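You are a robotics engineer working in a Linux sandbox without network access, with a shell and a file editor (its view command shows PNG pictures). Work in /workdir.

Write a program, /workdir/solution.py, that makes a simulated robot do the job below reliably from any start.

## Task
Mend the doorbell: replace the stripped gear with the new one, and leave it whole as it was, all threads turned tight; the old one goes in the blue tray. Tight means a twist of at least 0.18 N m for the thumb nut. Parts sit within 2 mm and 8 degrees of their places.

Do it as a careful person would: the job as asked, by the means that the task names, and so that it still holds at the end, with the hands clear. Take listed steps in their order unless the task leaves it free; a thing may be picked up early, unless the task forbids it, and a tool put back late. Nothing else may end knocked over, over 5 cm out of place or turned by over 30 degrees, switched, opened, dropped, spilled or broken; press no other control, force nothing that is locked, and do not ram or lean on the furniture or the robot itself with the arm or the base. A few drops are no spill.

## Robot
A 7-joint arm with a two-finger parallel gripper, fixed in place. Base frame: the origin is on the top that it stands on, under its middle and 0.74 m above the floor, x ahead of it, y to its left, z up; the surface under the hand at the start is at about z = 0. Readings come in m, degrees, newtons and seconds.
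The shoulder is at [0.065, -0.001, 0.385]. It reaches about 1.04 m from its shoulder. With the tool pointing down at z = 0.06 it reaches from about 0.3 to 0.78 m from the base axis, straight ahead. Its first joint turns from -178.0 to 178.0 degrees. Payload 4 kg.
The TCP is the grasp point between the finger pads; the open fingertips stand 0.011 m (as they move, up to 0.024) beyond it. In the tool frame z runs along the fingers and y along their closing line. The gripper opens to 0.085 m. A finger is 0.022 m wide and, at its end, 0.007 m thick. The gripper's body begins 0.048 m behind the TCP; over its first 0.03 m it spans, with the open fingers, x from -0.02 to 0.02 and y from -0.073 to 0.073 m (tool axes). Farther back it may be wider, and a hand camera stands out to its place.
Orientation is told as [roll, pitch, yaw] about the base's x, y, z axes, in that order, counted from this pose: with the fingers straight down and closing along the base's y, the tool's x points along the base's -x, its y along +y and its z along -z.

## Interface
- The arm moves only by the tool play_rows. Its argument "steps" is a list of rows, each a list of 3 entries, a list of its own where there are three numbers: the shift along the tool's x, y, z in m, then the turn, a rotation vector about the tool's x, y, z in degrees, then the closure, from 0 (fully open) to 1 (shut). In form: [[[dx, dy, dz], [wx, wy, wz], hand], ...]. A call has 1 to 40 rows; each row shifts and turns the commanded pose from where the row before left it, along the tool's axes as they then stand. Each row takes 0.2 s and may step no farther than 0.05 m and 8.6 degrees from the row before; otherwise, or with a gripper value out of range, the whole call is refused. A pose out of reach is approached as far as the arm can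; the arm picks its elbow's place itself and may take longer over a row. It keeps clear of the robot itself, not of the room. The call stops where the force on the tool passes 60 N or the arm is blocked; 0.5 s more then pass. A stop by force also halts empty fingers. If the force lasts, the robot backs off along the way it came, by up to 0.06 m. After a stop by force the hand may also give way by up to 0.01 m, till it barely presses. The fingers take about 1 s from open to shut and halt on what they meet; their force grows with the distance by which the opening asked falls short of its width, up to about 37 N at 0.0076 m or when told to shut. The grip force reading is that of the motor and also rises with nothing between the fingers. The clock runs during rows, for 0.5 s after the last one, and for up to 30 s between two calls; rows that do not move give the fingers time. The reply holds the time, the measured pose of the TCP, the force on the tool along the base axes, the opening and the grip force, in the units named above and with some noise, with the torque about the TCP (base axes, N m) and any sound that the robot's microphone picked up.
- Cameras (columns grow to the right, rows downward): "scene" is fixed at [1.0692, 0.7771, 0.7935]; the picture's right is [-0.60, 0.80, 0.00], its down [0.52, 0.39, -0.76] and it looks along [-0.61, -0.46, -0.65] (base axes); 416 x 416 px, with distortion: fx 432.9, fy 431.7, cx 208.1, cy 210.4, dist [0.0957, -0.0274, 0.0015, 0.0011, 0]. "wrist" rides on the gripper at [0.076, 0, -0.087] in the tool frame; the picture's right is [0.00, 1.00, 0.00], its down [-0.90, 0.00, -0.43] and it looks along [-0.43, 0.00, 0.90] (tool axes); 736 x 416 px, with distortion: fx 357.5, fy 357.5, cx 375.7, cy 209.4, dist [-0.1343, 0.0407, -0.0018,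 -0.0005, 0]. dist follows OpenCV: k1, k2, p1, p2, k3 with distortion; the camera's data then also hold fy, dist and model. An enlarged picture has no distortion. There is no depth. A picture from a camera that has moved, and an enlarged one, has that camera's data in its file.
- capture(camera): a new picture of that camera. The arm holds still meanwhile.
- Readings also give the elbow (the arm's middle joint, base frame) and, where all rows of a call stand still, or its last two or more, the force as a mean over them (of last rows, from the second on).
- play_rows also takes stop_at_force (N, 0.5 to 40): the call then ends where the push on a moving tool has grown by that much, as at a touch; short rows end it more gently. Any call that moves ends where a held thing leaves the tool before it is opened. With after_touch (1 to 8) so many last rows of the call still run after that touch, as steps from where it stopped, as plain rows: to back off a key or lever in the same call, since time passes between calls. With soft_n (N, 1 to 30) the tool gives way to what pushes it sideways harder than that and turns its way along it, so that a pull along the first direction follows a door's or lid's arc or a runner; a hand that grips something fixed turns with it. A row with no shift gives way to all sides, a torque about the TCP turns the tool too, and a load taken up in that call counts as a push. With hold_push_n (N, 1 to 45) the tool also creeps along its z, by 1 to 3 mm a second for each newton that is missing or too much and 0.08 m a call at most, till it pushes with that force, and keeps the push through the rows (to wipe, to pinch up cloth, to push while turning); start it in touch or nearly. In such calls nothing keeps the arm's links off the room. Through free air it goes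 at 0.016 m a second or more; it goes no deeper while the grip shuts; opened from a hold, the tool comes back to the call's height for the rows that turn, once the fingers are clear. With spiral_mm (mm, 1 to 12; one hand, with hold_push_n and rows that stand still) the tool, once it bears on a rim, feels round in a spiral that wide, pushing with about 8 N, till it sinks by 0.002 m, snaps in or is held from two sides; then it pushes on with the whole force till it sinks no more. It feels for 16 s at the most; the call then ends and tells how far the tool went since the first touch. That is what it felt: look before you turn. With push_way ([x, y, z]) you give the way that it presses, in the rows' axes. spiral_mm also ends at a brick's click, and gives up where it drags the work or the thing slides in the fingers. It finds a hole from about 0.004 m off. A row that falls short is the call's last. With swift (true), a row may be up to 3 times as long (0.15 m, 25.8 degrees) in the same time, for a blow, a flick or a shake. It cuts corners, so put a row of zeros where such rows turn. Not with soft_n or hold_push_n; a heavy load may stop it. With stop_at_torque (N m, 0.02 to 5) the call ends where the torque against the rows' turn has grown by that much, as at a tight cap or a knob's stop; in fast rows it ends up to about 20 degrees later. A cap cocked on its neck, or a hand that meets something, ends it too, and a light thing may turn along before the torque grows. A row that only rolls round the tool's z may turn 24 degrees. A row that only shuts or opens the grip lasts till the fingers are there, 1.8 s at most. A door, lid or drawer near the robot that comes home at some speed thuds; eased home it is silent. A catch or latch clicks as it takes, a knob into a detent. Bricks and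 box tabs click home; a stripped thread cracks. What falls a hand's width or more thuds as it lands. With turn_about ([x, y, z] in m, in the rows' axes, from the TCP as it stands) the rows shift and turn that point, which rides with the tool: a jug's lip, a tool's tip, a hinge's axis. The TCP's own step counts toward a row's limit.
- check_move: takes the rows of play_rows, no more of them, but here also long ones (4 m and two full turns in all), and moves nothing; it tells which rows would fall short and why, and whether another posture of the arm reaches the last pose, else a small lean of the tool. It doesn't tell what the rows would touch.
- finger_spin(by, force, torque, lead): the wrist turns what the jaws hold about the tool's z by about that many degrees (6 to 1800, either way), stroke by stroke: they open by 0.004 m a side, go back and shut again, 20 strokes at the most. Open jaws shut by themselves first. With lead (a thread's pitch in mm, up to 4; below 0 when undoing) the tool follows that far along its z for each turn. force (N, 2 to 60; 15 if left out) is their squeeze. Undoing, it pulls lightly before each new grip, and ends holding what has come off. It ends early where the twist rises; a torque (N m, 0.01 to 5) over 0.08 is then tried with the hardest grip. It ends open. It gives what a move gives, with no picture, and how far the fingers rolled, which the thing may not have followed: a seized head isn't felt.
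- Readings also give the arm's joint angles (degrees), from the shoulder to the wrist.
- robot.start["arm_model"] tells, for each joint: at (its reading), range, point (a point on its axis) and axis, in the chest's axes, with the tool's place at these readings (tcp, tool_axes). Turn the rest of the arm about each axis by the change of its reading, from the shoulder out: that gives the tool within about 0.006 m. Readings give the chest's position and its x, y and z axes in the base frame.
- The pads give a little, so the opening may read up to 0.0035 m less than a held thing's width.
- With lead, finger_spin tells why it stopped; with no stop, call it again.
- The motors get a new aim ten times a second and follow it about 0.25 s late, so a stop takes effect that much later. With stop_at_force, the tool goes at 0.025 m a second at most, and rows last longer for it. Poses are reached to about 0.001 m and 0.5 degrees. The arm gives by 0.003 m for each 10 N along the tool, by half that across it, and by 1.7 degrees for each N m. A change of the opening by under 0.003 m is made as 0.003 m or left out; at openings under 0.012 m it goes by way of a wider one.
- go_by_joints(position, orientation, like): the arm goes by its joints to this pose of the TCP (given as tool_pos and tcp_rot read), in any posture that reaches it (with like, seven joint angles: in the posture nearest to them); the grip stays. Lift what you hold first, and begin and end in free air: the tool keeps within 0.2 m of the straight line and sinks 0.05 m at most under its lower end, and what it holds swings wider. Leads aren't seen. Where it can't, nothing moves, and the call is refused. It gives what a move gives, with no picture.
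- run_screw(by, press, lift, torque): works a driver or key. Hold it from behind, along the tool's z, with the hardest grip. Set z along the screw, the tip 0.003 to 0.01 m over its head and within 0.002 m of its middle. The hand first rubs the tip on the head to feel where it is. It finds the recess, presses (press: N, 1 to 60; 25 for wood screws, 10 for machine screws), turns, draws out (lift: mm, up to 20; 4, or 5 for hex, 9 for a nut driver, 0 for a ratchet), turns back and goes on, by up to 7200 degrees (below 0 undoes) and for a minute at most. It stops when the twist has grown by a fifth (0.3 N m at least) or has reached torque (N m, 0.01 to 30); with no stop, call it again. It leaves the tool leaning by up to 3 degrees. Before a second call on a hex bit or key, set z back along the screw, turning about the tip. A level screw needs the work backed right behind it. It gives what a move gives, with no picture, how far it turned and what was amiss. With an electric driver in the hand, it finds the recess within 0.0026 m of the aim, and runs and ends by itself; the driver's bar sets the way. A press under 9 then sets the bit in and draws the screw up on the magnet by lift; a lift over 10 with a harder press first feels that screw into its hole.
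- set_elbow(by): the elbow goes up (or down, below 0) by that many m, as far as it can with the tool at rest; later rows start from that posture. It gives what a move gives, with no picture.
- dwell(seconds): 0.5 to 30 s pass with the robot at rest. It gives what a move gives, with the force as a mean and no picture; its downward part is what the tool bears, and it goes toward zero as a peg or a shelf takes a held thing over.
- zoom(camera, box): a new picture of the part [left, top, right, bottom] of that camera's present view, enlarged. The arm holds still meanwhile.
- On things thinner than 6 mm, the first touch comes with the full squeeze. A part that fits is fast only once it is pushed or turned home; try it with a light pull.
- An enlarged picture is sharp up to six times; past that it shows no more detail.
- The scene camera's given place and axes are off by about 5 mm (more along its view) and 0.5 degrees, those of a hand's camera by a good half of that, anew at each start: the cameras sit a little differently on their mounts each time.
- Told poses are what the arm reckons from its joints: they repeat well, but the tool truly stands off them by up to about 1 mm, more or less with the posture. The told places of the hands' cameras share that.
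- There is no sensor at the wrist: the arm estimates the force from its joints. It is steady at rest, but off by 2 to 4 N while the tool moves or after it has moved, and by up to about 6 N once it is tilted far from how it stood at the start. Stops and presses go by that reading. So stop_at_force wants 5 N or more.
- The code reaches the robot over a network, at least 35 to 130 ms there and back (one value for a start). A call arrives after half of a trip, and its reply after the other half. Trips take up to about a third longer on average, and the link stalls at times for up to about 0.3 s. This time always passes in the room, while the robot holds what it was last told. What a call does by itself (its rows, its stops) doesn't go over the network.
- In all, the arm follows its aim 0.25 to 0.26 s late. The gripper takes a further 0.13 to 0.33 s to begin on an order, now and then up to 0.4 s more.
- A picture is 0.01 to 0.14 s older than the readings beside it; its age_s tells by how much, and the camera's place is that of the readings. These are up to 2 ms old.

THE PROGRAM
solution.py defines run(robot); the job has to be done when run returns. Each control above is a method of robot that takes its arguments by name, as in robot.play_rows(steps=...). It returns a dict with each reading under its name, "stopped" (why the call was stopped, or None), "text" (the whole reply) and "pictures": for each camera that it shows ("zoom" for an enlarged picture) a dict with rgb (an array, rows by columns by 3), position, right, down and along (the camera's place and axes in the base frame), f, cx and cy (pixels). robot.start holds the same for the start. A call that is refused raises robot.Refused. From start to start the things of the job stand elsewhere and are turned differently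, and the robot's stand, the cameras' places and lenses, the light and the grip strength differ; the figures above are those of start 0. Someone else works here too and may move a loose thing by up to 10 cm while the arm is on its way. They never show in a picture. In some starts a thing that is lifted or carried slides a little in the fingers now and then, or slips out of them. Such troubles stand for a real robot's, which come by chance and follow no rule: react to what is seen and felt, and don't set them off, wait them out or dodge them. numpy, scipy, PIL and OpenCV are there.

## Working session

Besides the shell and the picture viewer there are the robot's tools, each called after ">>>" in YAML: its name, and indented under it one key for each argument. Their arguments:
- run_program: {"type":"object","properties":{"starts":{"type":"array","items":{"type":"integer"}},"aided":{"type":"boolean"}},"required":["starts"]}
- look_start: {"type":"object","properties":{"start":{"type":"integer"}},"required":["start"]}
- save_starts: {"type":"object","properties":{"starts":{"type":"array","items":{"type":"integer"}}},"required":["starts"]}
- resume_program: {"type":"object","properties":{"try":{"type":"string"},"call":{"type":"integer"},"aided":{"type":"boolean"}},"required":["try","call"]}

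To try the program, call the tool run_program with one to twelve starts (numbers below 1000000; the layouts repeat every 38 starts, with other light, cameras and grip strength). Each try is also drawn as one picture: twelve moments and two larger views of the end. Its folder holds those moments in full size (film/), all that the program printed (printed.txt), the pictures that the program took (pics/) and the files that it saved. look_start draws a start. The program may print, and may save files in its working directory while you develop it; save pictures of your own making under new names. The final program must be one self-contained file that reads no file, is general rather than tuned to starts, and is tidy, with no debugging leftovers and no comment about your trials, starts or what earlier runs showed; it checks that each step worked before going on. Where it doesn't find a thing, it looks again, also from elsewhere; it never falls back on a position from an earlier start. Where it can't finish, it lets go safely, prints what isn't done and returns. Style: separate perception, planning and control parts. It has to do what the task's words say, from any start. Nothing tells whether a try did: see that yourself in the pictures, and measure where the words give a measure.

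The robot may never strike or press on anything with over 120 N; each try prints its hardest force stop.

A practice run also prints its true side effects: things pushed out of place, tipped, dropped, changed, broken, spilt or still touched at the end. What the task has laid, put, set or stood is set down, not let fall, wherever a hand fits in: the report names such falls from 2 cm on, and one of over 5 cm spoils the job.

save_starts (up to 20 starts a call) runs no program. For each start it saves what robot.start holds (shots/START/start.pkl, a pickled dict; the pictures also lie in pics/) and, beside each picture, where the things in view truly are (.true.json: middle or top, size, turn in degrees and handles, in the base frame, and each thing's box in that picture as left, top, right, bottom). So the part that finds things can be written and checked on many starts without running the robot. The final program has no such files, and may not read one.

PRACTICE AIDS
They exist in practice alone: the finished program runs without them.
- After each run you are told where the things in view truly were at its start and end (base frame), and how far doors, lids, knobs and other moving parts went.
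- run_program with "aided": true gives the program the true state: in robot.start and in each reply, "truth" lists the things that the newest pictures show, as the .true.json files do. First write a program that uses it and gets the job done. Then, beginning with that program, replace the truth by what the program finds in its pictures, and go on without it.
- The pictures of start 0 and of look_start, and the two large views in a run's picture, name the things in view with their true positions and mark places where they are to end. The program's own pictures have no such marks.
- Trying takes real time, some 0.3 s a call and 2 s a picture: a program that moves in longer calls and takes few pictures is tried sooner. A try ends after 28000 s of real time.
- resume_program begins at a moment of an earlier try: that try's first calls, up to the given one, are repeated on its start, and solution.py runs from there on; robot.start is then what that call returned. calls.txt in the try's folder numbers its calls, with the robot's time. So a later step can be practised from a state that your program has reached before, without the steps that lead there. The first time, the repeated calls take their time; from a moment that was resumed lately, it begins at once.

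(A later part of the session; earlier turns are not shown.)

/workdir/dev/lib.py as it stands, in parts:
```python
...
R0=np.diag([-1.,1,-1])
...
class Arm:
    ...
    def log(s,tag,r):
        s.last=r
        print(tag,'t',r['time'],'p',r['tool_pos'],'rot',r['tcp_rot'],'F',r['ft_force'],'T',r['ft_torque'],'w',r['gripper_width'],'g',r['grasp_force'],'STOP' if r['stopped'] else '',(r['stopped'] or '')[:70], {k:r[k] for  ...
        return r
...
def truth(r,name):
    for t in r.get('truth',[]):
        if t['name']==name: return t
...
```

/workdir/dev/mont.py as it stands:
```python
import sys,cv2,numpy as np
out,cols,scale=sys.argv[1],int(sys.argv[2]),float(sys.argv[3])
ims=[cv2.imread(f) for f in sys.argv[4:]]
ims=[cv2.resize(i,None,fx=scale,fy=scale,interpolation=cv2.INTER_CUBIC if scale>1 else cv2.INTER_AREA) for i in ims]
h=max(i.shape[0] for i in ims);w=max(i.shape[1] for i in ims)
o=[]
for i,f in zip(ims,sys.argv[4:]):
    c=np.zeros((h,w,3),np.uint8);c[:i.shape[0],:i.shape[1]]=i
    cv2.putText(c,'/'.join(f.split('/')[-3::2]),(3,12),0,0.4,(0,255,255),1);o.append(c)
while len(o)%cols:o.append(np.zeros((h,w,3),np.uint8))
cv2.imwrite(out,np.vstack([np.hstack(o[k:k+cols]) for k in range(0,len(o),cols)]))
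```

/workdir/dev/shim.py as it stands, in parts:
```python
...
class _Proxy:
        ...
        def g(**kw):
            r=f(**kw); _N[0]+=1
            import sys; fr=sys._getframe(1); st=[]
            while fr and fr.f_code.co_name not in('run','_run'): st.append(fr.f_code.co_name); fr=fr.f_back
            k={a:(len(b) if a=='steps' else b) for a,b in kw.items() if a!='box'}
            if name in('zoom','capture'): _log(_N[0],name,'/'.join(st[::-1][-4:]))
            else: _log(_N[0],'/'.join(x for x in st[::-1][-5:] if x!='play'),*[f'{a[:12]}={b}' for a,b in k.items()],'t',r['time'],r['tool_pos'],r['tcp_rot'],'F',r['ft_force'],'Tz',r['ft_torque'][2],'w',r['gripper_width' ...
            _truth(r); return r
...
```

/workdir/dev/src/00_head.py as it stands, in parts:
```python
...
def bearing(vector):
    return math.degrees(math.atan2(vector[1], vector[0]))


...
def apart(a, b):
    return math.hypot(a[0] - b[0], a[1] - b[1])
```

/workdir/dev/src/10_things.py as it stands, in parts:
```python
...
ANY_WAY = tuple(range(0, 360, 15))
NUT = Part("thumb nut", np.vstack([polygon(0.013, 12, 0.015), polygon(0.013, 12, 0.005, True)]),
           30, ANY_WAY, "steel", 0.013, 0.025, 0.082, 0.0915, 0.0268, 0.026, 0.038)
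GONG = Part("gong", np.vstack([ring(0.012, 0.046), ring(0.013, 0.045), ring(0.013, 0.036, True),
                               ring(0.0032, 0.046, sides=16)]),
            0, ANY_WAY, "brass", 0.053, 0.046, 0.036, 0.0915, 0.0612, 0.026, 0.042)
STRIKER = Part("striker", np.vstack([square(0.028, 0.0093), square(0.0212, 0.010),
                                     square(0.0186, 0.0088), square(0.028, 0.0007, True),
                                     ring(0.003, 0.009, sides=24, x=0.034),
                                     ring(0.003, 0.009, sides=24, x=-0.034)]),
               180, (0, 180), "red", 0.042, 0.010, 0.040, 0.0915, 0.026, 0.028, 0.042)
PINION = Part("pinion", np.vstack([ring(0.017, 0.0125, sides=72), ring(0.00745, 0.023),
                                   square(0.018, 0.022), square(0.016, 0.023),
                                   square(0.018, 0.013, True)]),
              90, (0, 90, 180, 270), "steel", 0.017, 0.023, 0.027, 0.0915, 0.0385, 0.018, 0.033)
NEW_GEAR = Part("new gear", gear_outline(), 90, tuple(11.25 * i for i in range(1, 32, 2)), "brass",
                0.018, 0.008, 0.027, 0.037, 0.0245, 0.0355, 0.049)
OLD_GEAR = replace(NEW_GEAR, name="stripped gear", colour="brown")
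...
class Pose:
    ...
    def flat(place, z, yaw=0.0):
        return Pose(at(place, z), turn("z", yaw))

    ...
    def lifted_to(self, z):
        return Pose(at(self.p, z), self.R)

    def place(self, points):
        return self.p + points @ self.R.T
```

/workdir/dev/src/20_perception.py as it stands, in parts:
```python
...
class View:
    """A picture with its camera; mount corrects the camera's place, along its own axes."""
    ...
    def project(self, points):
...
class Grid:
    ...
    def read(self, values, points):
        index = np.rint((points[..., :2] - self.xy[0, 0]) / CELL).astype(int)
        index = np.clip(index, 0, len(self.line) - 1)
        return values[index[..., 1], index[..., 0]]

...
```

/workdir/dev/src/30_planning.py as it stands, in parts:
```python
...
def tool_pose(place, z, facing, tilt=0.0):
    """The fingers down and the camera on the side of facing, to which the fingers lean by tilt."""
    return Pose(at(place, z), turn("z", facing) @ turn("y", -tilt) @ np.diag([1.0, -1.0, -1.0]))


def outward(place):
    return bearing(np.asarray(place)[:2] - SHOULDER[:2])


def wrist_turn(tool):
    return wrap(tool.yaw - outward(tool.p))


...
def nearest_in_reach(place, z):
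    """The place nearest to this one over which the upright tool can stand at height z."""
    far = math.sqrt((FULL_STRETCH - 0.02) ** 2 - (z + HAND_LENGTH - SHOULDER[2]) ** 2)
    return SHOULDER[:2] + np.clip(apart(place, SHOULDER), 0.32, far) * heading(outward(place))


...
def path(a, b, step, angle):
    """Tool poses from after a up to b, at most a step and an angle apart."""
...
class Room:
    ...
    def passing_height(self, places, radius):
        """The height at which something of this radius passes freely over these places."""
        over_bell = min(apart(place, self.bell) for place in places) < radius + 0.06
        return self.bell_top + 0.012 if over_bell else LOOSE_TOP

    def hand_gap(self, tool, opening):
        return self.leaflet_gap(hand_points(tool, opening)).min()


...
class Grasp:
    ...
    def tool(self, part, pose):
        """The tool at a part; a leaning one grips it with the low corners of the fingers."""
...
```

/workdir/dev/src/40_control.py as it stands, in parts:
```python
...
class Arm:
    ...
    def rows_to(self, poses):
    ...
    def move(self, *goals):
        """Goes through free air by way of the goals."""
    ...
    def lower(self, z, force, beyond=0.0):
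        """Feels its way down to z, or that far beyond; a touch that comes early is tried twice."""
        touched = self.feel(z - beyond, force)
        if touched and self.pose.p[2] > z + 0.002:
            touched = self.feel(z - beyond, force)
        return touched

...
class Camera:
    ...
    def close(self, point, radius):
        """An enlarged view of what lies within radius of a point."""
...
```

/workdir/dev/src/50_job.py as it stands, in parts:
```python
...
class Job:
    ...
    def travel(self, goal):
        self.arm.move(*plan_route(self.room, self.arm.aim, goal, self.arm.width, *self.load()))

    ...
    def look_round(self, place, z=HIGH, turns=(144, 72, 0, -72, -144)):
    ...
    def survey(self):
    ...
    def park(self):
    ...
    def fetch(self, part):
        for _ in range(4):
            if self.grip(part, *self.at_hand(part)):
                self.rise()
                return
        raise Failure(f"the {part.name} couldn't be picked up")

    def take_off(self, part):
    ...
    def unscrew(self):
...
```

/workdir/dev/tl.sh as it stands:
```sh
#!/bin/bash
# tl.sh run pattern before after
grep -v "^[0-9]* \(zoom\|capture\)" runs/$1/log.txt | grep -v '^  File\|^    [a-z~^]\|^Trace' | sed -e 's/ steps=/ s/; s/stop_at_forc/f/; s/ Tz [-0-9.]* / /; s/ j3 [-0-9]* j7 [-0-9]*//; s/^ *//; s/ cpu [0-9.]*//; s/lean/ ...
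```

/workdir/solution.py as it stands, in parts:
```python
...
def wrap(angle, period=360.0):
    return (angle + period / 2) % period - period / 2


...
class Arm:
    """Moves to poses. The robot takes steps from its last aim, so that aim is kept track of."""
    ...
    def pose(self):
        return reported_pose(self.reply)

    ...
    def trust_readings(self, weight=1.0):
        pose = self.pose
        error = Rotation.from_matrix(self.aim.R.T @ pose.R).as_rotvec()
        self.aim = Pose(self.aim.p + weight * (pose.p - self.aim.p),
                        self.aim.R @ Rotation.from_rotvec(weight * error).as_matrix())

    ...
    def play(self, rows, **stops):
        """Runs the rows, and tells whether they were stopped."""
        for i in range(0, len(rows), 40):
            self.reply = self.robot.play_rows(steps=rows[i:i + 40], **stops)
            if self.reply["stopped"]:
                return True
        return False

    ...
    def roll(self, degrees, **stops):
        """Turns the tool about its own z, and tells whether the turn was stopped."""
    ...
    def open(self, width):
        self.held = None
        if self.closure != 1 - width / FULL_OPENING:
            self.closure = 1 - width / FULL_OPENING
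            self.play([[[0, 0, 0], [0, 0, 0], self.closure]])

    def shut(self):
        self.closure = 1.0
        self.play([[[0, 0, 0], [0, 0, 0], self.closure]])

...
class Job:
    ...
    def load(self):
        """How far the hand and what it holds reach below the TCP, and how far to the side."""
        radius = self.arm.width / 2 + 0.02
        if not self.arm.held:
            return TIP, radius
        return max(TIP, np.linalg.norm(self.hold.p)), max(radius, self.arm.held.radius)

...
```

```bash
cd /workdir && python3 -c "
import pickle
f,l=pickle.load(open('runs/016_start4/truth.pkl','rb'))
print(l['thumb nut']); print(l['steel pinion']); print(l['red striker'])" | cut -c1-700; dev/tl.sh 016_start4 "^278 " 1 2 120
cat > dev/x.sh <<'E'
#!/bin/bash
# x.sh experiment.py : solution.py = src + experiment
cd /workdir; cat dev/src/*.py $1 > solution.py
E
chmod +x dev/x.sh; cat > dev/x1.py <<'E'

def run(robot):
    arm=Arm(robot); arm.closure=1.0
    tz=lambda: arm.reply['ft_torque'][2]
    def nut(): 
        return [t['yaw'] for t in arm.reply.get('truth',[]) if t['name']=='thumb nut']
    print('grip',arm.reply['grasp_force'],arm.width)
    arm.roll(175); print(tz(),nut())
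    out=[]
    for i in range(24):
        arm.roll(2.5); out.append(f'{tz():.2f}/{nut()}')
    print(' '.join(out))
    arm.open(0.038); print('open',tz(),nut())
    for T in (0.2,0.25,0.3,0.4):
        arm.roll(-60); arm.roll(3); arm.shut(); y=arm.pose.yaw; b=tz()
        s=arm.play([[[0,0,0],[0,0,1.5],1.0]]*38,stop_at_torque=T); arm.trust_readings()
        print(T,s,round(wrap(arm.pose.yaw-y)),b,tz(),nut()); arm.open(0.038); print(' open',tz())
        arm.roll(57+wrap(arm.pose.yaw-y))
    for T,F in((0.2,60),(0.25,60),(0.3,60),(0.2,15)):
        r=robot.finger_spin(by=60,force=F,torque=T,lead=1.0); print(T,F,r['stopped'],r['fingers rolled'],r['strokes'])
E
dev/x.sh dev/x1.py
```

```text
{'name': 'thumb nut', 'centre': [0.636, -0.057, 0.094], 'size': [0.026, 0.026, 0.024], 'yaw': -77.0, 'tilt': 0, 'foot_top_z': [0.082, 0.106]}
{'name': 'steel pinion', 'centre': [0.637, -0.057, 0.039], 'size': [0.034, 0.034, 0.023], 'yaw': 135.0, 'tilt': 0, 'foot_top_z': [0.027, 0.05]}
{'name': 'red striker', 'centre': [0.637, -0.057, 0.045], 'size': [0.084, 0.028, 0.01], 'yaw': -135.0, 'tilt': 0, 'foot_top_z': [0.04, 0.05]}
277 mend/tighten/grip_nut/move s1 t 509.4 [0.6362,-0.0579,0.1089] [-0.2,0.0,-60.7] F [-0.6,0.4,-0.8] w 0.0383 
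278 mend/tighten/grip_nut/shut s1 t 510.8 [0.637,-0.0577,0.1089] [-0.2,0.0,-60.7] F [-0.4,0.2,-1.1] w 0.0259 
279 mend/tighten/roll s11 t 514.8 [0.6361,-0.057,0.1095] [0.2,0.0,49.1] F [-3.8,0.4,0.5] w 0.0256 
TRUE thumb nut (0.636,-0.057,0.094) -75.0 0 0.082
```

>>> resume_program:
  try: "016_start4"
  call: 278
  aided: true

```text
start 4: the program ran to its end; ended at 632 s after 54 calls; force stops 0; side effects: none; picture: runs/017_start4/film.png
truly, at the start (base frame, m): new gear middle [0.839, -0.266, 0.004], turned -79.0 degrees; brass gong middle [0.636, -0.057, 0.059], turned 135.0 degrees; thumb nut middle [0.636, -0.057, 0.094], turned 135.0 degrees; scrap top [0.46, 0.092, 0.004], turned 131.0 degrees; leaflet middle [0.391, -0.207, 0.133], turned 151.0 degrees; blue tray middle [0.46, 0.092, 0.013], turned 131.0 degrees
truly, at the end (base frame, m): brass gong middle [0.636, -0.057, 0.059], turned 135.0 degrees; thumb nut middle [0.636, -0.057, 0.094], turned -78.0 degrees; stripped gear middle [0.459, 0.094, 0.008], turned -138.0 degrees; scrap top [0.46, 0.092, 0.004], turned 131.0 degrees; blue tray middle [0.46, 0.092, 0.013], turned 131.0 degrees; leaflet middle [0.391, -0.207, 0.133], turned 151.0 degrees
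grip 40.0 0.0259
0.1 [-58.0]
0.05/[-60.0] 0.12/[-63.0] 0.14/[-64.0] 0.10/[-65.0] 0.18/[-65.0] 0.08/[-65.0] 0.08/[-65.0] 0.17/[-65.0] 0.09/[-65.0] 0.23/[-66.0] 0.41/[-68.0] 0.25/[-70.0] 0.34/[-71.0] 0.15/[-71.0] 0.20/[-72.0] 0.09/[-72.0] 0.14/[-72.0] 0.03/[-72.0] 0.13/[-72.0] 0.20/[-72.0] 0.13/[-73.0] 0.34/[-73.0] 0.49/[-73.0] 0.24/[-74.0]
open 0.07 [-74.0]
0.2 True -2 0.01 0.01 [-74.0]
 open 0.1
0.25 True -2 0.01 -0.18 [-74.0]
 open 0.0
0.3 True -5 0.08 -0.07 [-74.0]
 open 0.08
0.4 False -56 -0.02 0.28 [-77.0]
 open 0.08
0.2 60 the twist at the wrist rose to the torque asked for 1.0 2
0.25 60 the twist at the wrist rose to the torque asked for 21.0 2
0.3 60 the twist at the wrist rose to the torque asked for 2.0 2
0.2 15 the twist at the wrist rose to the torque asked for 0.0 2
```

```bash
cd /workdir; dev/tl.sh 016_start0 "scrap/set_down/rise" 0 1 120; grep TRUE runs/016_start0/log.txt | awk '{k=$2 $3; a[k]=$0; if(k=="strippedgear" && $0 ~ /0.008/ && !d){d=1; for(x in a) print a[x]}}'; grep TRUE runs/016_start0/log.txt | grep "new gear" | uniq | head -12 | tail -4
```

```text
158 scrap/set_down/rise/move s2 t 306.3 [0.3578,0.3886,0.0819] [0.2,0.4,-92.8] F [0.5,0.6,-3.9] w 0.0487 
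159 at_hand/find/travel/move s6 t 308.2 [0.4506,0.5208,0.0814] [0.1,0.1,-137.8] F [1.6,0.1,-0.6] w 0.0487 
        TRUE blue tray (0.36, 0.39, 0.013) 176.0 0 0.0
        TRUE stripped gear (0.359, 0.391, 0.008) -93.0 0 0.004
        TRUE red striker (0.685, 0.291, 0.005) -91.0 0 0.0
        TRUE steel pinion (0.465, 0.341, 0.012) 179.0 0 0.0
        TRUE leaflet (0.495, 0.161, 0.133) 176.0 0 0.0
        TRUE thumb nut (0.358, 0.514, 0.012) -77.0 0 0.0
        TRUE brass gong (0.222, 0.511, 0.023) -180.0 0 0.0
        TRUE cherry square (-0.16, 0.31, 0.01) -91.0 0 0.0
        TRUE new gear (0.453, 0.521, 0.004) -127.0 0 0.0
        TRUE new gear (0.618, 0.41, 0.107) 180.0 0 0.103
        TRUE new gear (0.618, 0.41, 0.046) 180.0 0 0.041
        TRUE new gear (0.617, 0.411, 0.045) 180.0 0 0.041
        TRUE new gear (0.618, 0.411, 0.031) 180.0 0 0.027
```

```bash
cd /workdir && df -h . | tail -1; du -sh runs; cat > dev/x2.py <<'E'

import pickle,os
def run(robot):
    print(os.path.exists('/workdir/runs/016_start0/log.txt'), os.getcwd())
    arm=Arm(robot); arm.closure=1-0.049/0.085
    sc=robot.capture(camera='scene')['pictures']['scene']; V=View(sc)
    right,down,along=V.axes
    def joints(T):
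        rpy=Rotation.from_matrix(T.R@np.diag([-1.,1,-1])).as_euler('xyz',degrees=True)
        arm.reply=robot.go_by_joints(position=T.p.tolist(),orientation=rpy.tolist()); arm.aim=arm.pose
    def shot(name,part):
        c=arm.pose.place(np.array([0,0,part.grip_z-part.height/2])); u,v=V.project(c); h=35 if part is not GONG else 50
        r=robot.zoom(camera='scene',box=[u-h,v-h,u+h,v+h]); z=r['pictures']['zoom']
        cv2.imwrite(name+'.png',z['rgb'][:,:,::-1]); pickle.dump((z,arm.pose.p,arm.pose.R),open(name+'.pkl','wb'))
    for part,xy,yaw in ((NUT,(0.358,0.514),-77),(PINION,(0.465,0.341),179),(STRIKER,(0.685,0.291),-91),(GONG,(0.222,0.511),90),(NEW_GEAR,(0.453,0.521),-127+11.25)):
        pose=Pose.flat(xy,0,yaw); g=min((Grasp(a,0,0) for a in (part.grips if part in(PINION,STRIKER) else (0,90,180,270))),key=lambda g:abs(wrap(g.tool(part,pose).yaw-90)))
        T=g.tool(part,pose); nm=part.name.split()[-1]
        arm.move(arm.aim.lifted_to(0.2),T.lifted_to(0.2)); arm.open(part.opening+0.004); arm.move(T.lifted_to(0.09)); arm.lower(T.p[2],8); arm.shut(); print(nm,arm.width)
        arm.move(T.lifted_to(0.3)); j0=arm.reply['joint angles']
        try:
            joints(Pose(V.origin+0.6*along,np.array([along,np.cross(down,along),down]).T)); shot(nm+'_side',part)
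            joints(Pose(V.origin+0.52*along,np.array([down,np.cross(-along,down),-along]).T)); shot(nm+'_under',part)
            R=Rotation.from_rotvec(right*0.7).as_matrix(); joints(Pose(V.origin+0.55*along,R@np.array([down,np.cross(-along,down),-along]).T)); shot(nm+'_obl',part)
        except robot.Refused as e: print(e)
        rpy=Rotation.from_matrix(T.R@np.diag([-1.,1,-1])).as_euler('xyz',degrees=True)
        arm.reply=robot.go_by_joints(position=T.lifted_to(0.3).p.tolist(),orientation=rpy.tolist(),like=j0); arm.aim=arm.pose
        arm.move(T.lifted_to(0.09)); arm.lower(T.p[2],6,0.004); arm.open(part.opening)
E
dev/x.sh dev/x2.py
```

```text
/dev/vda        252G  2.1G   80G   3% /
676M	runs
```

>>> resume_program:
  try: "016_start0"
  call: 158
  aided: true

```text
start 0: the program ran to its end; ended at 445 s after 62 calls; force stops 0; side effects: none; picture: runs/018_start0/film.png
truly, at the start (base frame, m): new gear middle [0.798, 0.232, 0.004], turned -127.0 degrees; brass gong middle [0.59, 0.41, 0.059], turned -180.0 degrees; thumb nut middle [0.59, 0.41, 0.094], turned -180.0 degrees; scrap top [0.36, 0.39, 0.004], turned 176.0 degrees; maple block middle [0.056, 0.465, 0.01], turned -90.0 degrees; maple block middle [-0.016, 0.465, 0.01], turned -89.0 degrees; walnut strip middle [0.064, 0.31, 0.01], turned -89.0 degrees; walnut strip middle [0.011, 0.31, 0.01], turned -89.0 degrees; maple block middle [-0.088, 0.465, 0.01], turned -90.0 degrees; walnut strip middle [-0.042, 0.31, 0.01], turned -89.0 degrees; walnut strip middle [-0.095, 0.31, 0.01], turned -88.0 degrees; blue tray middle [0.36, 0.39, 0.013], turned 176.0 degrees; maple block middle [-0.16, 0.465, 0.01], turned -89.0 degrees
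truly, at the end (base frame, m): new gear middle [0.453, 0.52, 0.004], turned -127.0 degrees; steel pinion middle [0.466, 0.341, 0.012], turned 179.0 degrees; red striker middle [0.684, 0.292, 0.005], turned -91.0 degrees; brass gong middle [0.224, 0.513, 0.023], turned 180.0 degrees; thumb nut middle [0.651, 0.521, 0.012], turned 71.0 degrees; stripped gear middle [0.359, 0.391, 0.008], turned -93.0 degrees; scrap top [0.36, 0.39, 0.004], turned 176.0 degrees; blue tray middle [0.36, 0.39, 0.013], turned 176.0 degrees; leaflet middle [0.495, 0.161, 0.133], turned 176.0 degrees; maple block middle [0.056, 0.465, 0.01], turned -90.0 degrees; walnut strip middle [0.064, 0.31, 0.01], turned -89.0 degrees
True /workdir/runs/018_start0
nut 0.026
it found no way there; nothing moved
pinion 0.0179
it found no way there; nothing moved
striker 0.028
it found no way there; nothing moved
gong 0.026
it found no way there; nothing moved
gear 0.0353
it found no way there; nothing moved
```

```bash
cd /workdir && ls runs/018_start0/*.png; python dev/mont.py dev/a.png 3 1 $(ls runs/018_start0/*_*.png | grep -v film)
```

```text
runs/018_start0/film.png
runs/018_start0/gong_side.png
runs/018_start0/nut_side.png
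runs/018_start0/pinion_side.png
```

View /workdir/dev/a.png

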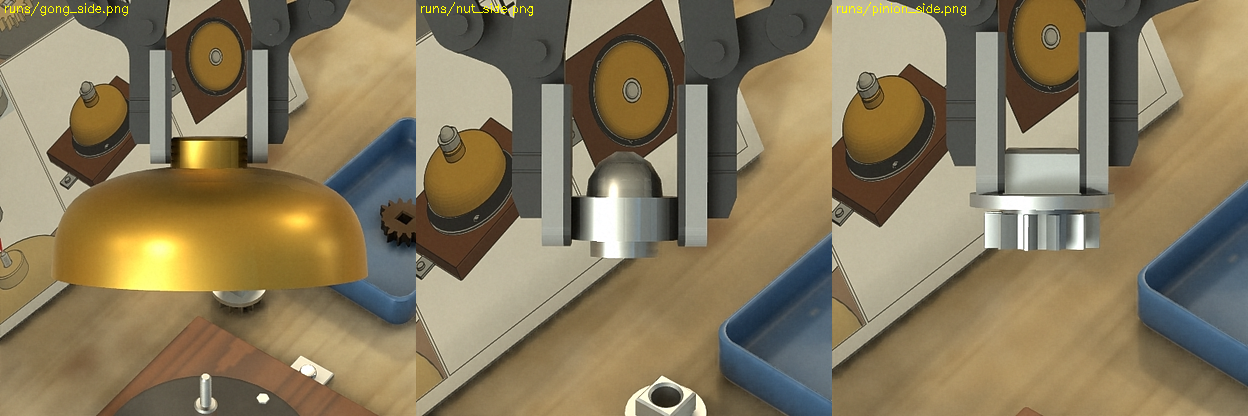

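```bash
cd /workdir && python3 - <<'E'
s=open('dev/x2.py').read()
a=s.index("        arm.move(T.lifted_to(0.3)); j0"); b=s.index("        arm.move(T.lifted_to(0.09)); arm.lower(T.p[2],6")
s=s[:a]+"""        arm.move(T.lifted_to(0.3)); f=bearing(-along); P=V.origin+0.62*along
        arm.move(tool_pose(P,P[2],f,0))
        for t,n in ((0,''),(40.5,'side'),(85,'obl'),(108,''),(130.5,'under'),(108,''),(85,''),(40,''),(0,'')):
            R=tool_pose(P,P[2],f,t).R; rv=Rotation.from_matrix(arm.aim.R.T@R).as_rotvec(); k=int(np.linalg.norm(rv)/0.14)+1; R0=arm.aim.R
            arm.play(arm.rows_to([Pose(P,R0@Rotation.from_rotvec(rv*i/k).as_matrix()) for i in range(1,k+1)]))
            if n: shot(nm+'_'+n,part)
        arm.trust_readings(); arm.move(T.lifted_to(0.3))
"""+s[b:]
open('dev/x2.py','w').write(s)
E
dev/x.sh dev/x2.py
```

```text
(no output)
```

>>> resume_program:
  try: "016_start0"
  call: 158

```text
start 0: the program crashed; ended at 320 s after 8 calls; force stops 0; side effects: db nut is still touched; picture: runs/019_start0/film.png
truly, at the start (base frame, m): new gear middle [0.798, 0.232, 0.004], turned -127.0 degrees; brass gong middle [0.59, 0.41, 0.059], turned -180.0 degrees; thumb nut middle [0.59, 0.41, 0.094], turned -180.0 degrees; scrap top [0.36, 0.39, 0.004], turned 176.0 degrees; maple block middle [0.056, 0.465, 0.01], turned -90.0 degrees; maple block middle [-0.016, 0.465, 0.01], turned -89.0 degrees; walnut strip middle [0.064, 0.31, 0.01], turned -89.0 degrees; walnut strip middle [0.011, 0.31, 0.01], turned -89.0 degrees; maple block middle [-0.088, 0.465, 0.01], turned -90.0 degrees; walnut strip middle [-0.042, 0.31, 0.01], turned -89.0 degrees; walnut strip middle [-0.095, 0.31, 0.01], turned -88.0 degrees; blue tray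 middle [0.36, 0.39, 0.013], turned 176.0 degrees; maple block middle [-0.16, 0.465, 0.01], turned -89.0 degrees
truly, at the end (base frame, m): new gear middle [0.453, 0.521, 0.004], turned -127.0 degrees; steel pinion middle [0.465, 0.341, 0.012], turned 179.0 degrees; red striker middle [0.685, 0.291, 0.005], turned -91.0 degrees; brass gong middle [0.222, 0.511, 0.023], turned -180.0 degrees; thumb nut middle [0.526, 0.502, 0.331], turned -109.0 degrees; stripped gear middle [0.359, 0.391, 0.008], turned -93.0 degrees; scrap top [0.36, 0.39, 0.004], turned 176.0 degrees; blue tray middle [0.36, 0.39, 0.013], turned 176.0 degrees; leaflet middle [0.495, 0.161, 0.133], turned 176.0 degrees
True /workdir/runs/019_start0
nut 0.026
Traceback (most recent call last):
  File "solution.py", line 1291, in run
    arm.move(tool_pose(P,P[2],f,0))
    ~~~~~~~~^^^^^^^^^^^^^^^^^^^^^^^
  File "solution.py", line 755, in move
    raise Blocked(f"the arm didn't get through: {self.reply['stopped']}")
<run_path>.Blocked: the arm didn't get through: None
```

```bash
cd /workdir && cat runs/019_start0/printed.txt | tail -5; cd runs/019_start0; python ../../dev/mont.py ../../dev/a.png 4 0.9 nut_obl.png nut_under.png pinion_obl.png pinion_under.png striker_side.png striker_obl.png striker_under.png gong_under.png gong_obl.png gear_side.png gear_obl.png gear_under.png
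```

```text
    arm.move(tool_pose(P,P[2],f,0))
    ~~~~~~~~^^^^^^^^^^^^^^^^^^^^^^^
  File "solution.py", line 755, in move
    raise Blocked(f"the arm didn't get through: {self.reply['stopped']}")
<run_path>.Blocked: the arm didn't get through: None[ WARN:0@0.007] global loadsave.cpp:275 findDecoder imread_('nut_obl.png'): can't open/read file: check file path/integrity
[ WARN:0@0.007] global loadsave.cpp:275 findDecoder imread_('nut_under.png'): can't open/read file: check file path/integrity
[ WARN:0@0.007] global loadsave.cpp:275 findDecoder imread_('pinion_obl.png'): can't open/read file: check file path/integrity
[ WARN:0@0.007] global loadsave.cpp:275 findDecoder imread_('pinion_under.png'): can't open/read file: check file path/integrity
[ WARN:0@0.007] global loadsave.cpp:275 findDecoder imread_('striker_side.png'): can't open/read file: check file path/integrity
[ WARN:0@0.007] global loadsave.cpp:275 findDecoder imread_('striker_obl.png'): can't open/read file: check file path/integrity
[ WARN:0@0.007] global loadsave.cpp:275 findDecoder imread_('striker_under.png'): can't open/read file: check file path/integrity
[ WARN:0@0.007] global loadsave.cpp:275 findDecoder imread_('gong_under.png'): can't open/read file: check file path/integrity
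[ WARN:0@0.007] global loadsave.cpp:275 findDecoder imread_('gong_obl.png'): can't open/read file: check file path/integrity
[ WARN:0@0.007] global loadsave.cpp:275 findDecoder imread_('gear_side.png'): can't open/read file: check file path/integrity
[ WARN:0@0.007] global loadsave.cpp:275 findDecoder imread_('gear_obl.png'): can't open/read file: check file path/integrity
[ WARN:0@0.007] global loadsave.cpp:275 findDecoder imread_('gear_under.png'): can't open/read file: check file path/integrity
Traceback (most recent call last):
  File "/workdir/runs/019_start0/../../dev/mont.py", line 4, in <module>
    ims=[cv2.resize(i,None,fx=scale,fy=scale,interpolation=cv2.INTER_CUBIC if scale>1 else cv2.INTER_AREA) for i in ims]
         ~~~~~~~~~~^^^^^^^^^^^^^^^^^^^^^^^^^^^^^^^^^^^^^^^^^^^^^^^^^^^^^^^^^^^^^^^^^^^^^^^^^^^^^^^^^^^^^^^
cv2.error: OpenCV(4.12.0) /io/opencv/modules/imgproc/src/resize.cpp:4208: error: (-215:Assertion failed) !ssize.empty() in function 'resize'
```

View /workdir/dev/a.png

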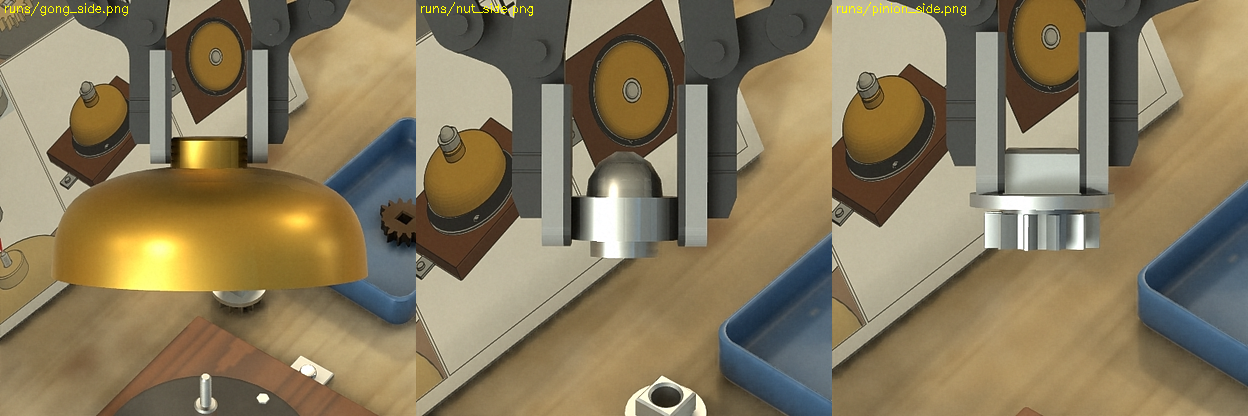

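```bash
cd /workdir && sed -i "s/arm.move(tool_pose(P,P\[2\],f,0))/arm.move(tool_pose(P,P[2],f,40))/; s/for t,n in ((0,''),(40.5/for t,n in ((40.5/; s/,(40,''),(0,'')):/,(40,'')):/" dev/x2.py && dev/x.sh dev/x2.py
```

```text
(no output)
```

>>> resume_program:
  try: "016_start0"
  call: 158

```text
start 0: the program crashed; ended at 357 s after 29 calls; force stops 0; side effects: db pinion on the floor; picture: runs/020_start0/film.png
truly, at the start (base frame, m): new gear middle [0.798, 0.232, 0.004], turned -127.0 degrees; brass gong middle [0.59, 0.41, 0.059], turned -180.0 degrees; thumb nut middle [0.59, 0.41, 0.094], turned -180.0 degrees; scrap top [0.36, 0.39, 0.004], turned 176.0 degrees; maple block middle [0.056, 0.465, 0.01], turned -90.0 degrees; maple block middle [-0.016, 0.465, 0.01], turned -89.0 degrees; walnut strip middle [0.064, 0.31, 0.01], turned -89.0 degrees; walnut strip middle [0.011, 0.31, 0.01], turned -89.0 degrees; maple block middle [-0.088, 0.465, 0.01], turned -90.0 degrees; walnut strip middle [-0.042, 0.31, 0.01], turned -89.0 degrees; walnut strip middle [-0.095, 0.31, 0.01], turned -88.0 degrees; blue tray middle [0.36, 0.39, 0.013], turned 176.0 degrees; maple block middle [-0.16, 0.465, 0.01], turned -89.0 degrees
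truly, at the end (base frame, m): new gear middle [0.453, 0.521, 0.004], turned -127.0 degrees; steel pinion middle [1.116, 1.012, -0.6], turned 144.0 degrees; red striker middle [0.685, 0.291, 0.005], turned -91.0 degrees; brass gong middle [0.222, 0.511, 0.023], turned -180.0 degrees; thumb nut middle [0.358, 0.513, 0.012], turned -77.0 degrees; stripped gear middle [0.359, 0.391, 0.008], turned -93.0 degrees; scrap top [0.36, 0.39, 0.004], turned 176.0 degrees; leaflet middle [0.495, 0.161, 0.133], turned 176.0 degrees
True /workdir/runs/020_start0
nut 0.026
pinion 0.0179
Traceback (most recent call last):
  File "solution.py", line 1291, in run
    arm.move(tool_pose(P,P[2],f,40))
    ~~~~~~~~^^^^^^^^^^^^^^^^^^^^^^^^
  File "solution.py", line 755, in move
    raise Blocked(f"the arm didn't get through: {self.reply['stopped']}")
<run_path>.Blocked: the arm didn't get through: stopped in row 10: the held thing left the tool; the commanded pose is now the measured one
```

```bash
cd /workdir/runs/020_start0; python ../../dev/mont.py ../../dev/a.png 4 0.9 nut_obl.png nut_under.png pinion_obl.png pinion_under.png striker_side.png striker_obl.png striker_under.png gong_under.png gong_obl.png gear_side.png gear_obl.png gear_under.png 2>&1 | tail -1
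```

```text
(no output)
```

```bash
cd /workdir && python3 - <<'E'
s=open('dev/x2.py').read()
s=s.replace("((NUT,(0.358,0.514),-77),(PINION,(0.465,0.341),179),(STRIKER,(0.685,0.291),-91),(GONG,(0.222,0.511),90),(NEW_GEAR,(0.453,0.521),-127+11.25))","((PINION,(0.465,0.341),179),(STRIKER,(0.685,0.291),-91),(NEW_GEAR,(0.453,0.521),-127+11.25),(GONG,(0.222,0.511),90))")
a=s.index("        pose=Pose.flat(xy,0,yaw)")
body=s[a:]
s=s[:a]+"      try:\n"+body+"      except Failure as e: print(e); arm.trust_readings()\n"
open('dev/x2.py','w').write(s)
E
dev/x.sh dev/x2.py
```

```text
(no output)
```

>>> resume_program:
  try: "016_start0"
  call: 158

```text
start 0: the program ran to its end; ended at 428 s after 71 calls; force stops 0; side effects: db pinion on the floor; picture: runs/021_start0/film.png
truly, at the start (base frame, m): new gear middle [0.798, 0.232, 0.004], turned -127.0 degrees; brass gong middle [0.59, 0.41, 0.059], turned -180.0 degrees; thumb nut middle [0.59, 0.41, 0.094], turned -180.0 degrees; scrap top [0.36, 0.39, 0.004], turned 176.0 degrees; maple block middle [0.056, 0.465, 0.01], turned -90.0 degrees; maple block middle [-0.016, 0.465, 0.01], turned -89.0 degrees; walnut strip middle [0.064, 0.31, 0.01], turned -89.0 degrees; walnut strip middle [0.011, 0.31, 0.01], turned -89.0 degrees; maple block middle [-0.088, 0.465, 0.01], turned -90.0 degrees; walnut strip middle [-0.042, 0.31, 0.01], turned -89.0 degrees; walnut strip middle [-0.095, 0.31, 0.01], turned -88.0 degrees; blue tray middle [0.36, 0.39, 0.013], turned 176.0 degrees; maple block middle [-0.16, 0.465, 0.01], turned -89.0 degrees
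truly, at the end (base frame, m): new gear middle [0.454, 0.519, 0.004], turned -127.0 degrees; red striker middle [0.688, 0.289, 0.005], turned -91.0 degrees; brass gong middle [0.223, 0.513, 0.023], turned 180.0 degrees; thumb nut middle [0.358, 0.514, 0.012], turned -77.0 degrees; stripped gear middle [0.359, 0.391, 0.008], turned -93.0 degrees; scrap top [0.36, 0.39, 0.004], turned 176.0 degrees; maple block middle [0.056, 0.465, 0.01], turned -90.0 degrees; blue tray middle [0.36, 0.39, 0.013], turned 176.0 degrees; maple block middle [-0.016, 0.465, 0.01], turned -89.0 degrees; walnut strip middle [0.064, 0.31, 0.01], turned -89.0 degrees; walnut strip middle [0.011, 0.31, 0.01], turned -89.0 degrees; walnut strip middle [-0.042, 0.31, 0.01], turned -89.0 degrees; walnut strip middle [-0.095, 0.31, 0.01], turned -88.0 degrees; maple block middle [-0.16, 0.465, 0.01], turned -89.0 degrees; cherry square middle [-0.16, 0.31, 0.01], turned -91.0 degrees; leaflet middle [0.495, 0.161, 0.133], turned 176.0 degrees
True /workdir/runs/021_start0
pinion 0.0179
the arm didn't get through: stopped in row 8: the held thing left the tool; the commanded pose is now the measured one
striker 0.028
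gear 0.0353
gong 0.026
```

```bash
cd /workdir/runs/021_start0; python ../../dev/mont.py ../../dev/a.png 4 0.9 ../020_start0/nut_obl.png ../020_start0/nut_under.png $(ls pinion_obl.png pinion_under.png striker_side.png striker_obl.png striker_under.png gong_under.png gong_obl.png gear_side.png gear_obl.png gear_under.png 2>/dev/null) 2>&1 | tail -1
```

```text
(no output)
```

View /workdir/dev/a.png

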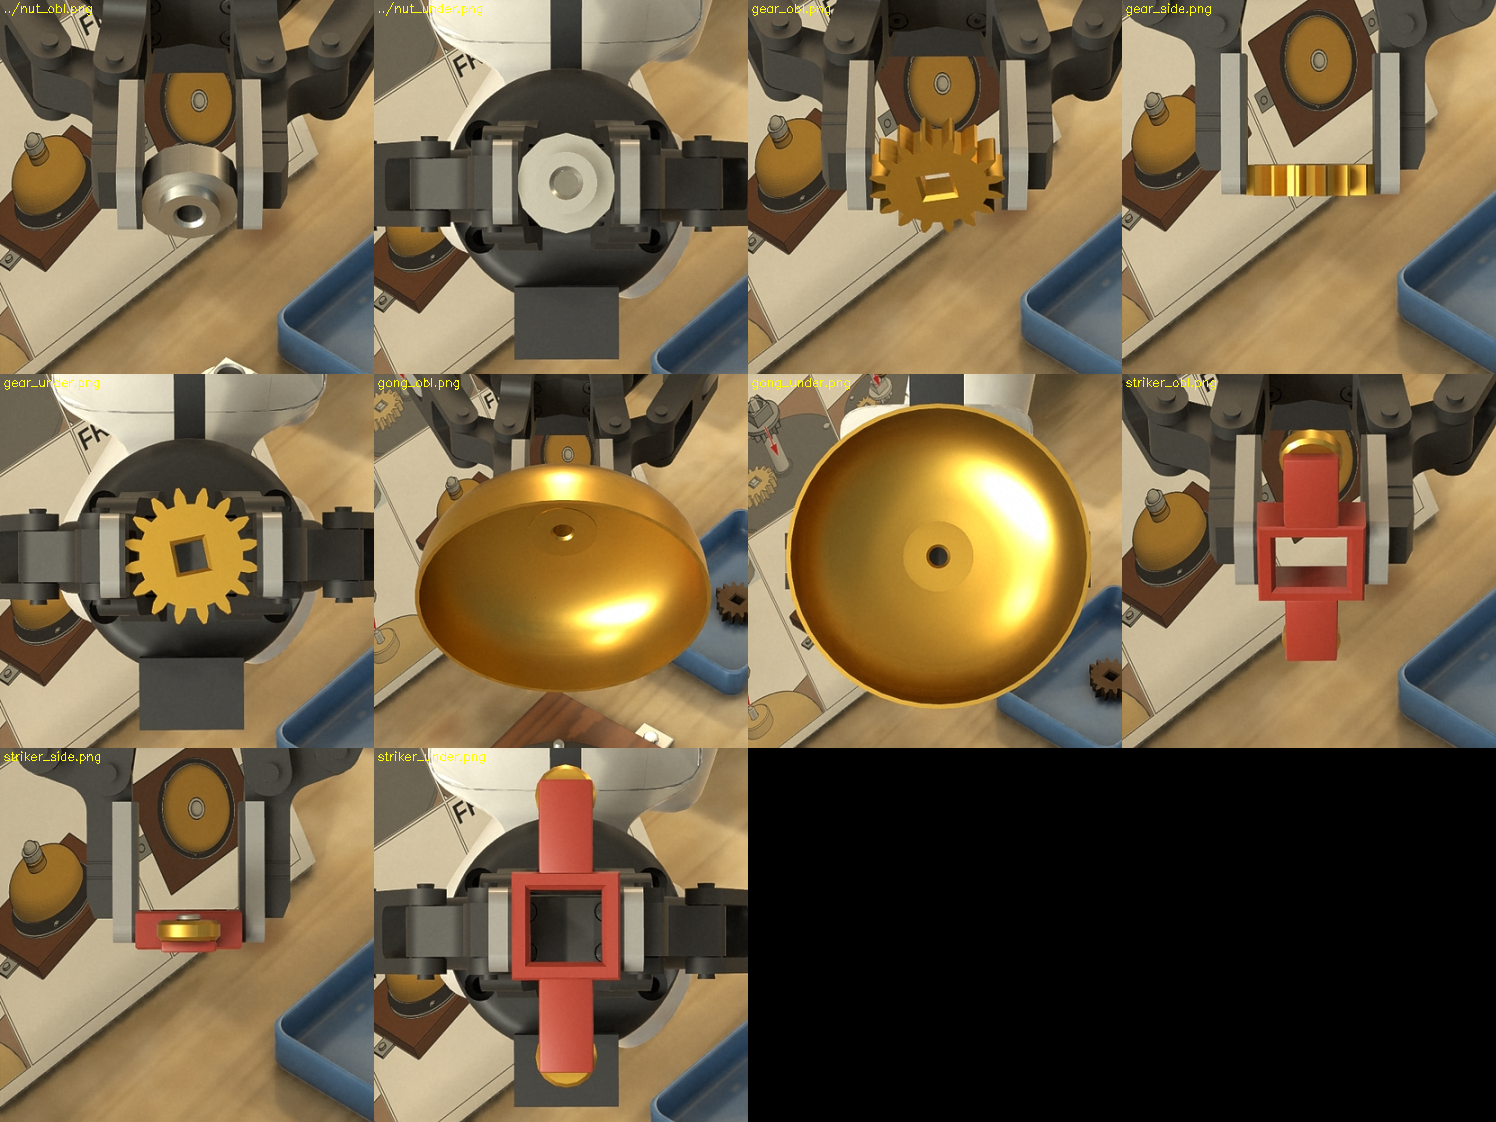

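```bash
cd /workdir
cat > dev/t_prof.py <<'E'
import sys; sys.path.insert(0,'dev')
from ld import *
import pickle
out=[]
for f,part,half in (('018_start0/nut_side',NUT,0.02),('018_start0/pinion_side',PINION,0.02),('021_start0/striker_side',STRIKER,0.02),('018_start0/gong_side',GONG,0.06)):
    z,p,R=pickle.load(open(f'runs/{f}.pkl','rb')); V=View(z); T=Pose(p,R)
    s=half/200; ys,zs=np.meshgrid(np.arange(-200,200)*s,np.arange(-150,150)*s)
    pts=T.place(np.dstack([0*ys,-ys,part.grip_z-part.height/2+zs]))
    px=V.project(pts).astype(np.float32); im=cv2.remap(V.rgb,px[...,0],px[...,1],cv2.INTER_CUBIC)[:,:,::-1].copy()
    g=cv2.cvtColor(im,cv2.COLOR_BGR2GRAY).astype(float)
    for k in range(0,400,50): im[:6,k]=(0,0,255); im[-6:,k]=(0,0,255)
    for k in range(0,300,50): im[k,:6]=(0,0,255); im[k,-6:]=(0,0,255)
    out.append(im)
cv2.imwrite('dev/a.png',np.vstack([np.hstack(out[:2]),np.hstack(out[2:])]))
E
python dev/t_prof.py; cat dev/ld.py
```

```text
import glob,pickle,time,sys,json,os
for f in ('00_head','10_things','20_perception','30_planning'): exec(open(f'/workdir/dev/src/{f}.py').read())
def pic(path):
    j=json.load(open(path[:-4]+'.json')); j['rgb']=np.ascontiguousarray(cv2.imread(path)[:,:,::-1]); return j
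def over(d):
    fs=sorted(glob.glob(d+'/pics/*_wrist.png'))[1:6]; return [View(pic(f),opening=0.085) for f in fs]
```

View /workdir/dev/a.png

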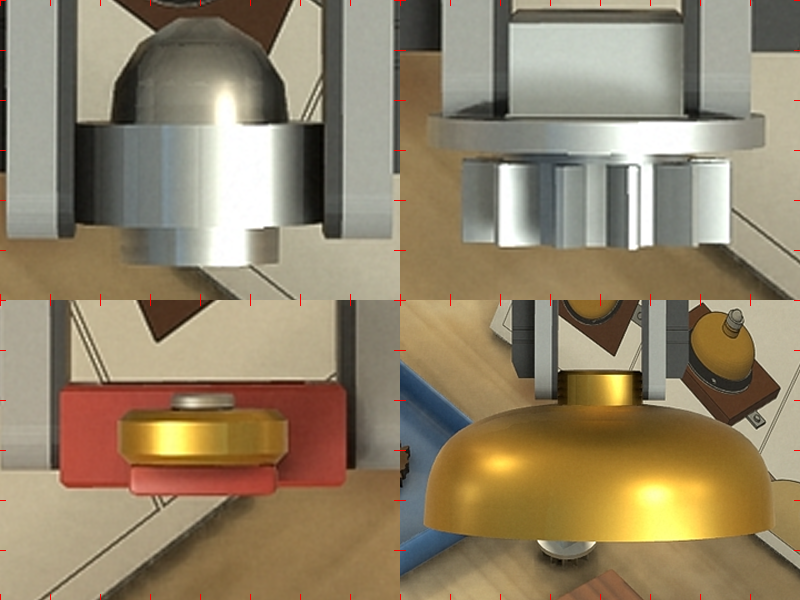

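```bash
cd /workdir
sed -i 's/polygon(0.013, 12, 0.015), polygon(0.013, 12, 0.005, True)/polygon(0.013, 12, 0.014), polygon(0.013, 12, 0.004, True)/' dev/src/10_things.py
cat > dev/x3.py <<'E'

import pickle,traceback
class Rec:
    def __init__(s,r): s.r=r; s.start=r.start; s.Refused=r.Refused; s.pics=[]; s.truth={}
    def __getattr__(s,n):
        def g(**k):
            r=getattr(s.r,n)(**k)
            for t in r.get('truth') or []: s.truth[t['name']]=t
            if n in('capture','zoom'): s.pics+=list(r['pictures'].values())
            return r
        return g
def run(robot):
    R=Rec(robot); j=Job(R); arm=j.arm; rng=np.random.default_rng(int(R.start['pictures']['scene']['f']*1000)); forced=rng.random()<0.5
    names={NUT:'thumb nut',GONG:'brass gong',STRIKER:'red striker',PINION:'steel pinion',OLD_GEAR:'stripped gear',NEW_GEAR:'new gear'}; done=[]
    def record(part,how):
        done.append(part); p=arm.pose.p.copy(); arm.held=None; arm.trust_readings(); arm.move(arm.aim.lifted_to(max(0.17,p[2]))); arm.open(0.085); R.pics=[]; R.truth.pop(names[part],None)
        j.look_round(p[:2],0.17); wide=R.pics; t=R.truth.get(names[part]); R.pics=[]
        if t and t['centre'][2]>-0.01:
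            c=np.array(t['centre'])+rng.normal(0,0.003,3); pl=nearest_in_reach(c,0.15); side=1 if wrist_turn(arm.aim)>0 else -1
            for a in (120,0,-120):
                T=tool_pose(pl,0.15,outward(pl)+side*a)
                if j.room.hand_gap(T,0.085)>0.02: j.travel(T); j.camera.close(c,part.radius+0.02)
            j.room.lying[part]=Pose.flat(c,0)
        t=R.truth.get(names[part])
        pickle.dump(dict(name=part.name,wide=wide,close=R.pics,mount=j.camera.mount,wood=j.wood,truth=dict(R.truth),t=t,drop=p,bell=j.room.bell,how=how),open(f'drop_{len(done)}.pkl','wb'))
        print(how,part.name.split()[-1],t and (round(t['foot_top_z'][0]*1e3),t['tilt'],round(1e3*apart(t['centre'],p)),round(1e3*apart(t['centre'],j.room.bell))),end='; ')
    def guard(part,f):
        try: f()
        except Lost: record(part,'REAL')
    try:
        j.survey(); j.unscrew(); guard(NUT,j.park)
        for part in (GONG,STRIKER,PINION,OLD_GEAR): guard(part,lambda:(j.take_off(part),j.park()))
        for part in (OLD_GEAR,PINION,NUT,STRIKER,NEW_GEAR,GONG):
            if part in done: continue
            def f():
                j.grips.setdefault(part,0); j.fetch(part); a=arm.aim; u=rng.uniform(0.2,1.0); xy=a.p[:2]+u*(j.room.bell-a.p[:2]); z=j.load()[0]+j.room.passing_height([xy],0.04)
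                T=tool_pose(xy,z+0.02*forced,outward(xy) if forced else a.yaw,0); j.travel(T)
                if forced: arm.move(tool_pose(xy,T.p[2],T.yaw,rng.uniform(40,65)))
                arm.open(0.07); record(part,'F' if forced else 'N')
            try: guard(part,f)
            except Failure as e: print(part.name,e,end='; '); arm.held=None
    except Exception: print(traceback.format_exc()[-200:])
E
dev/x.sh dev/x3.py
```

```text
(no output)
```

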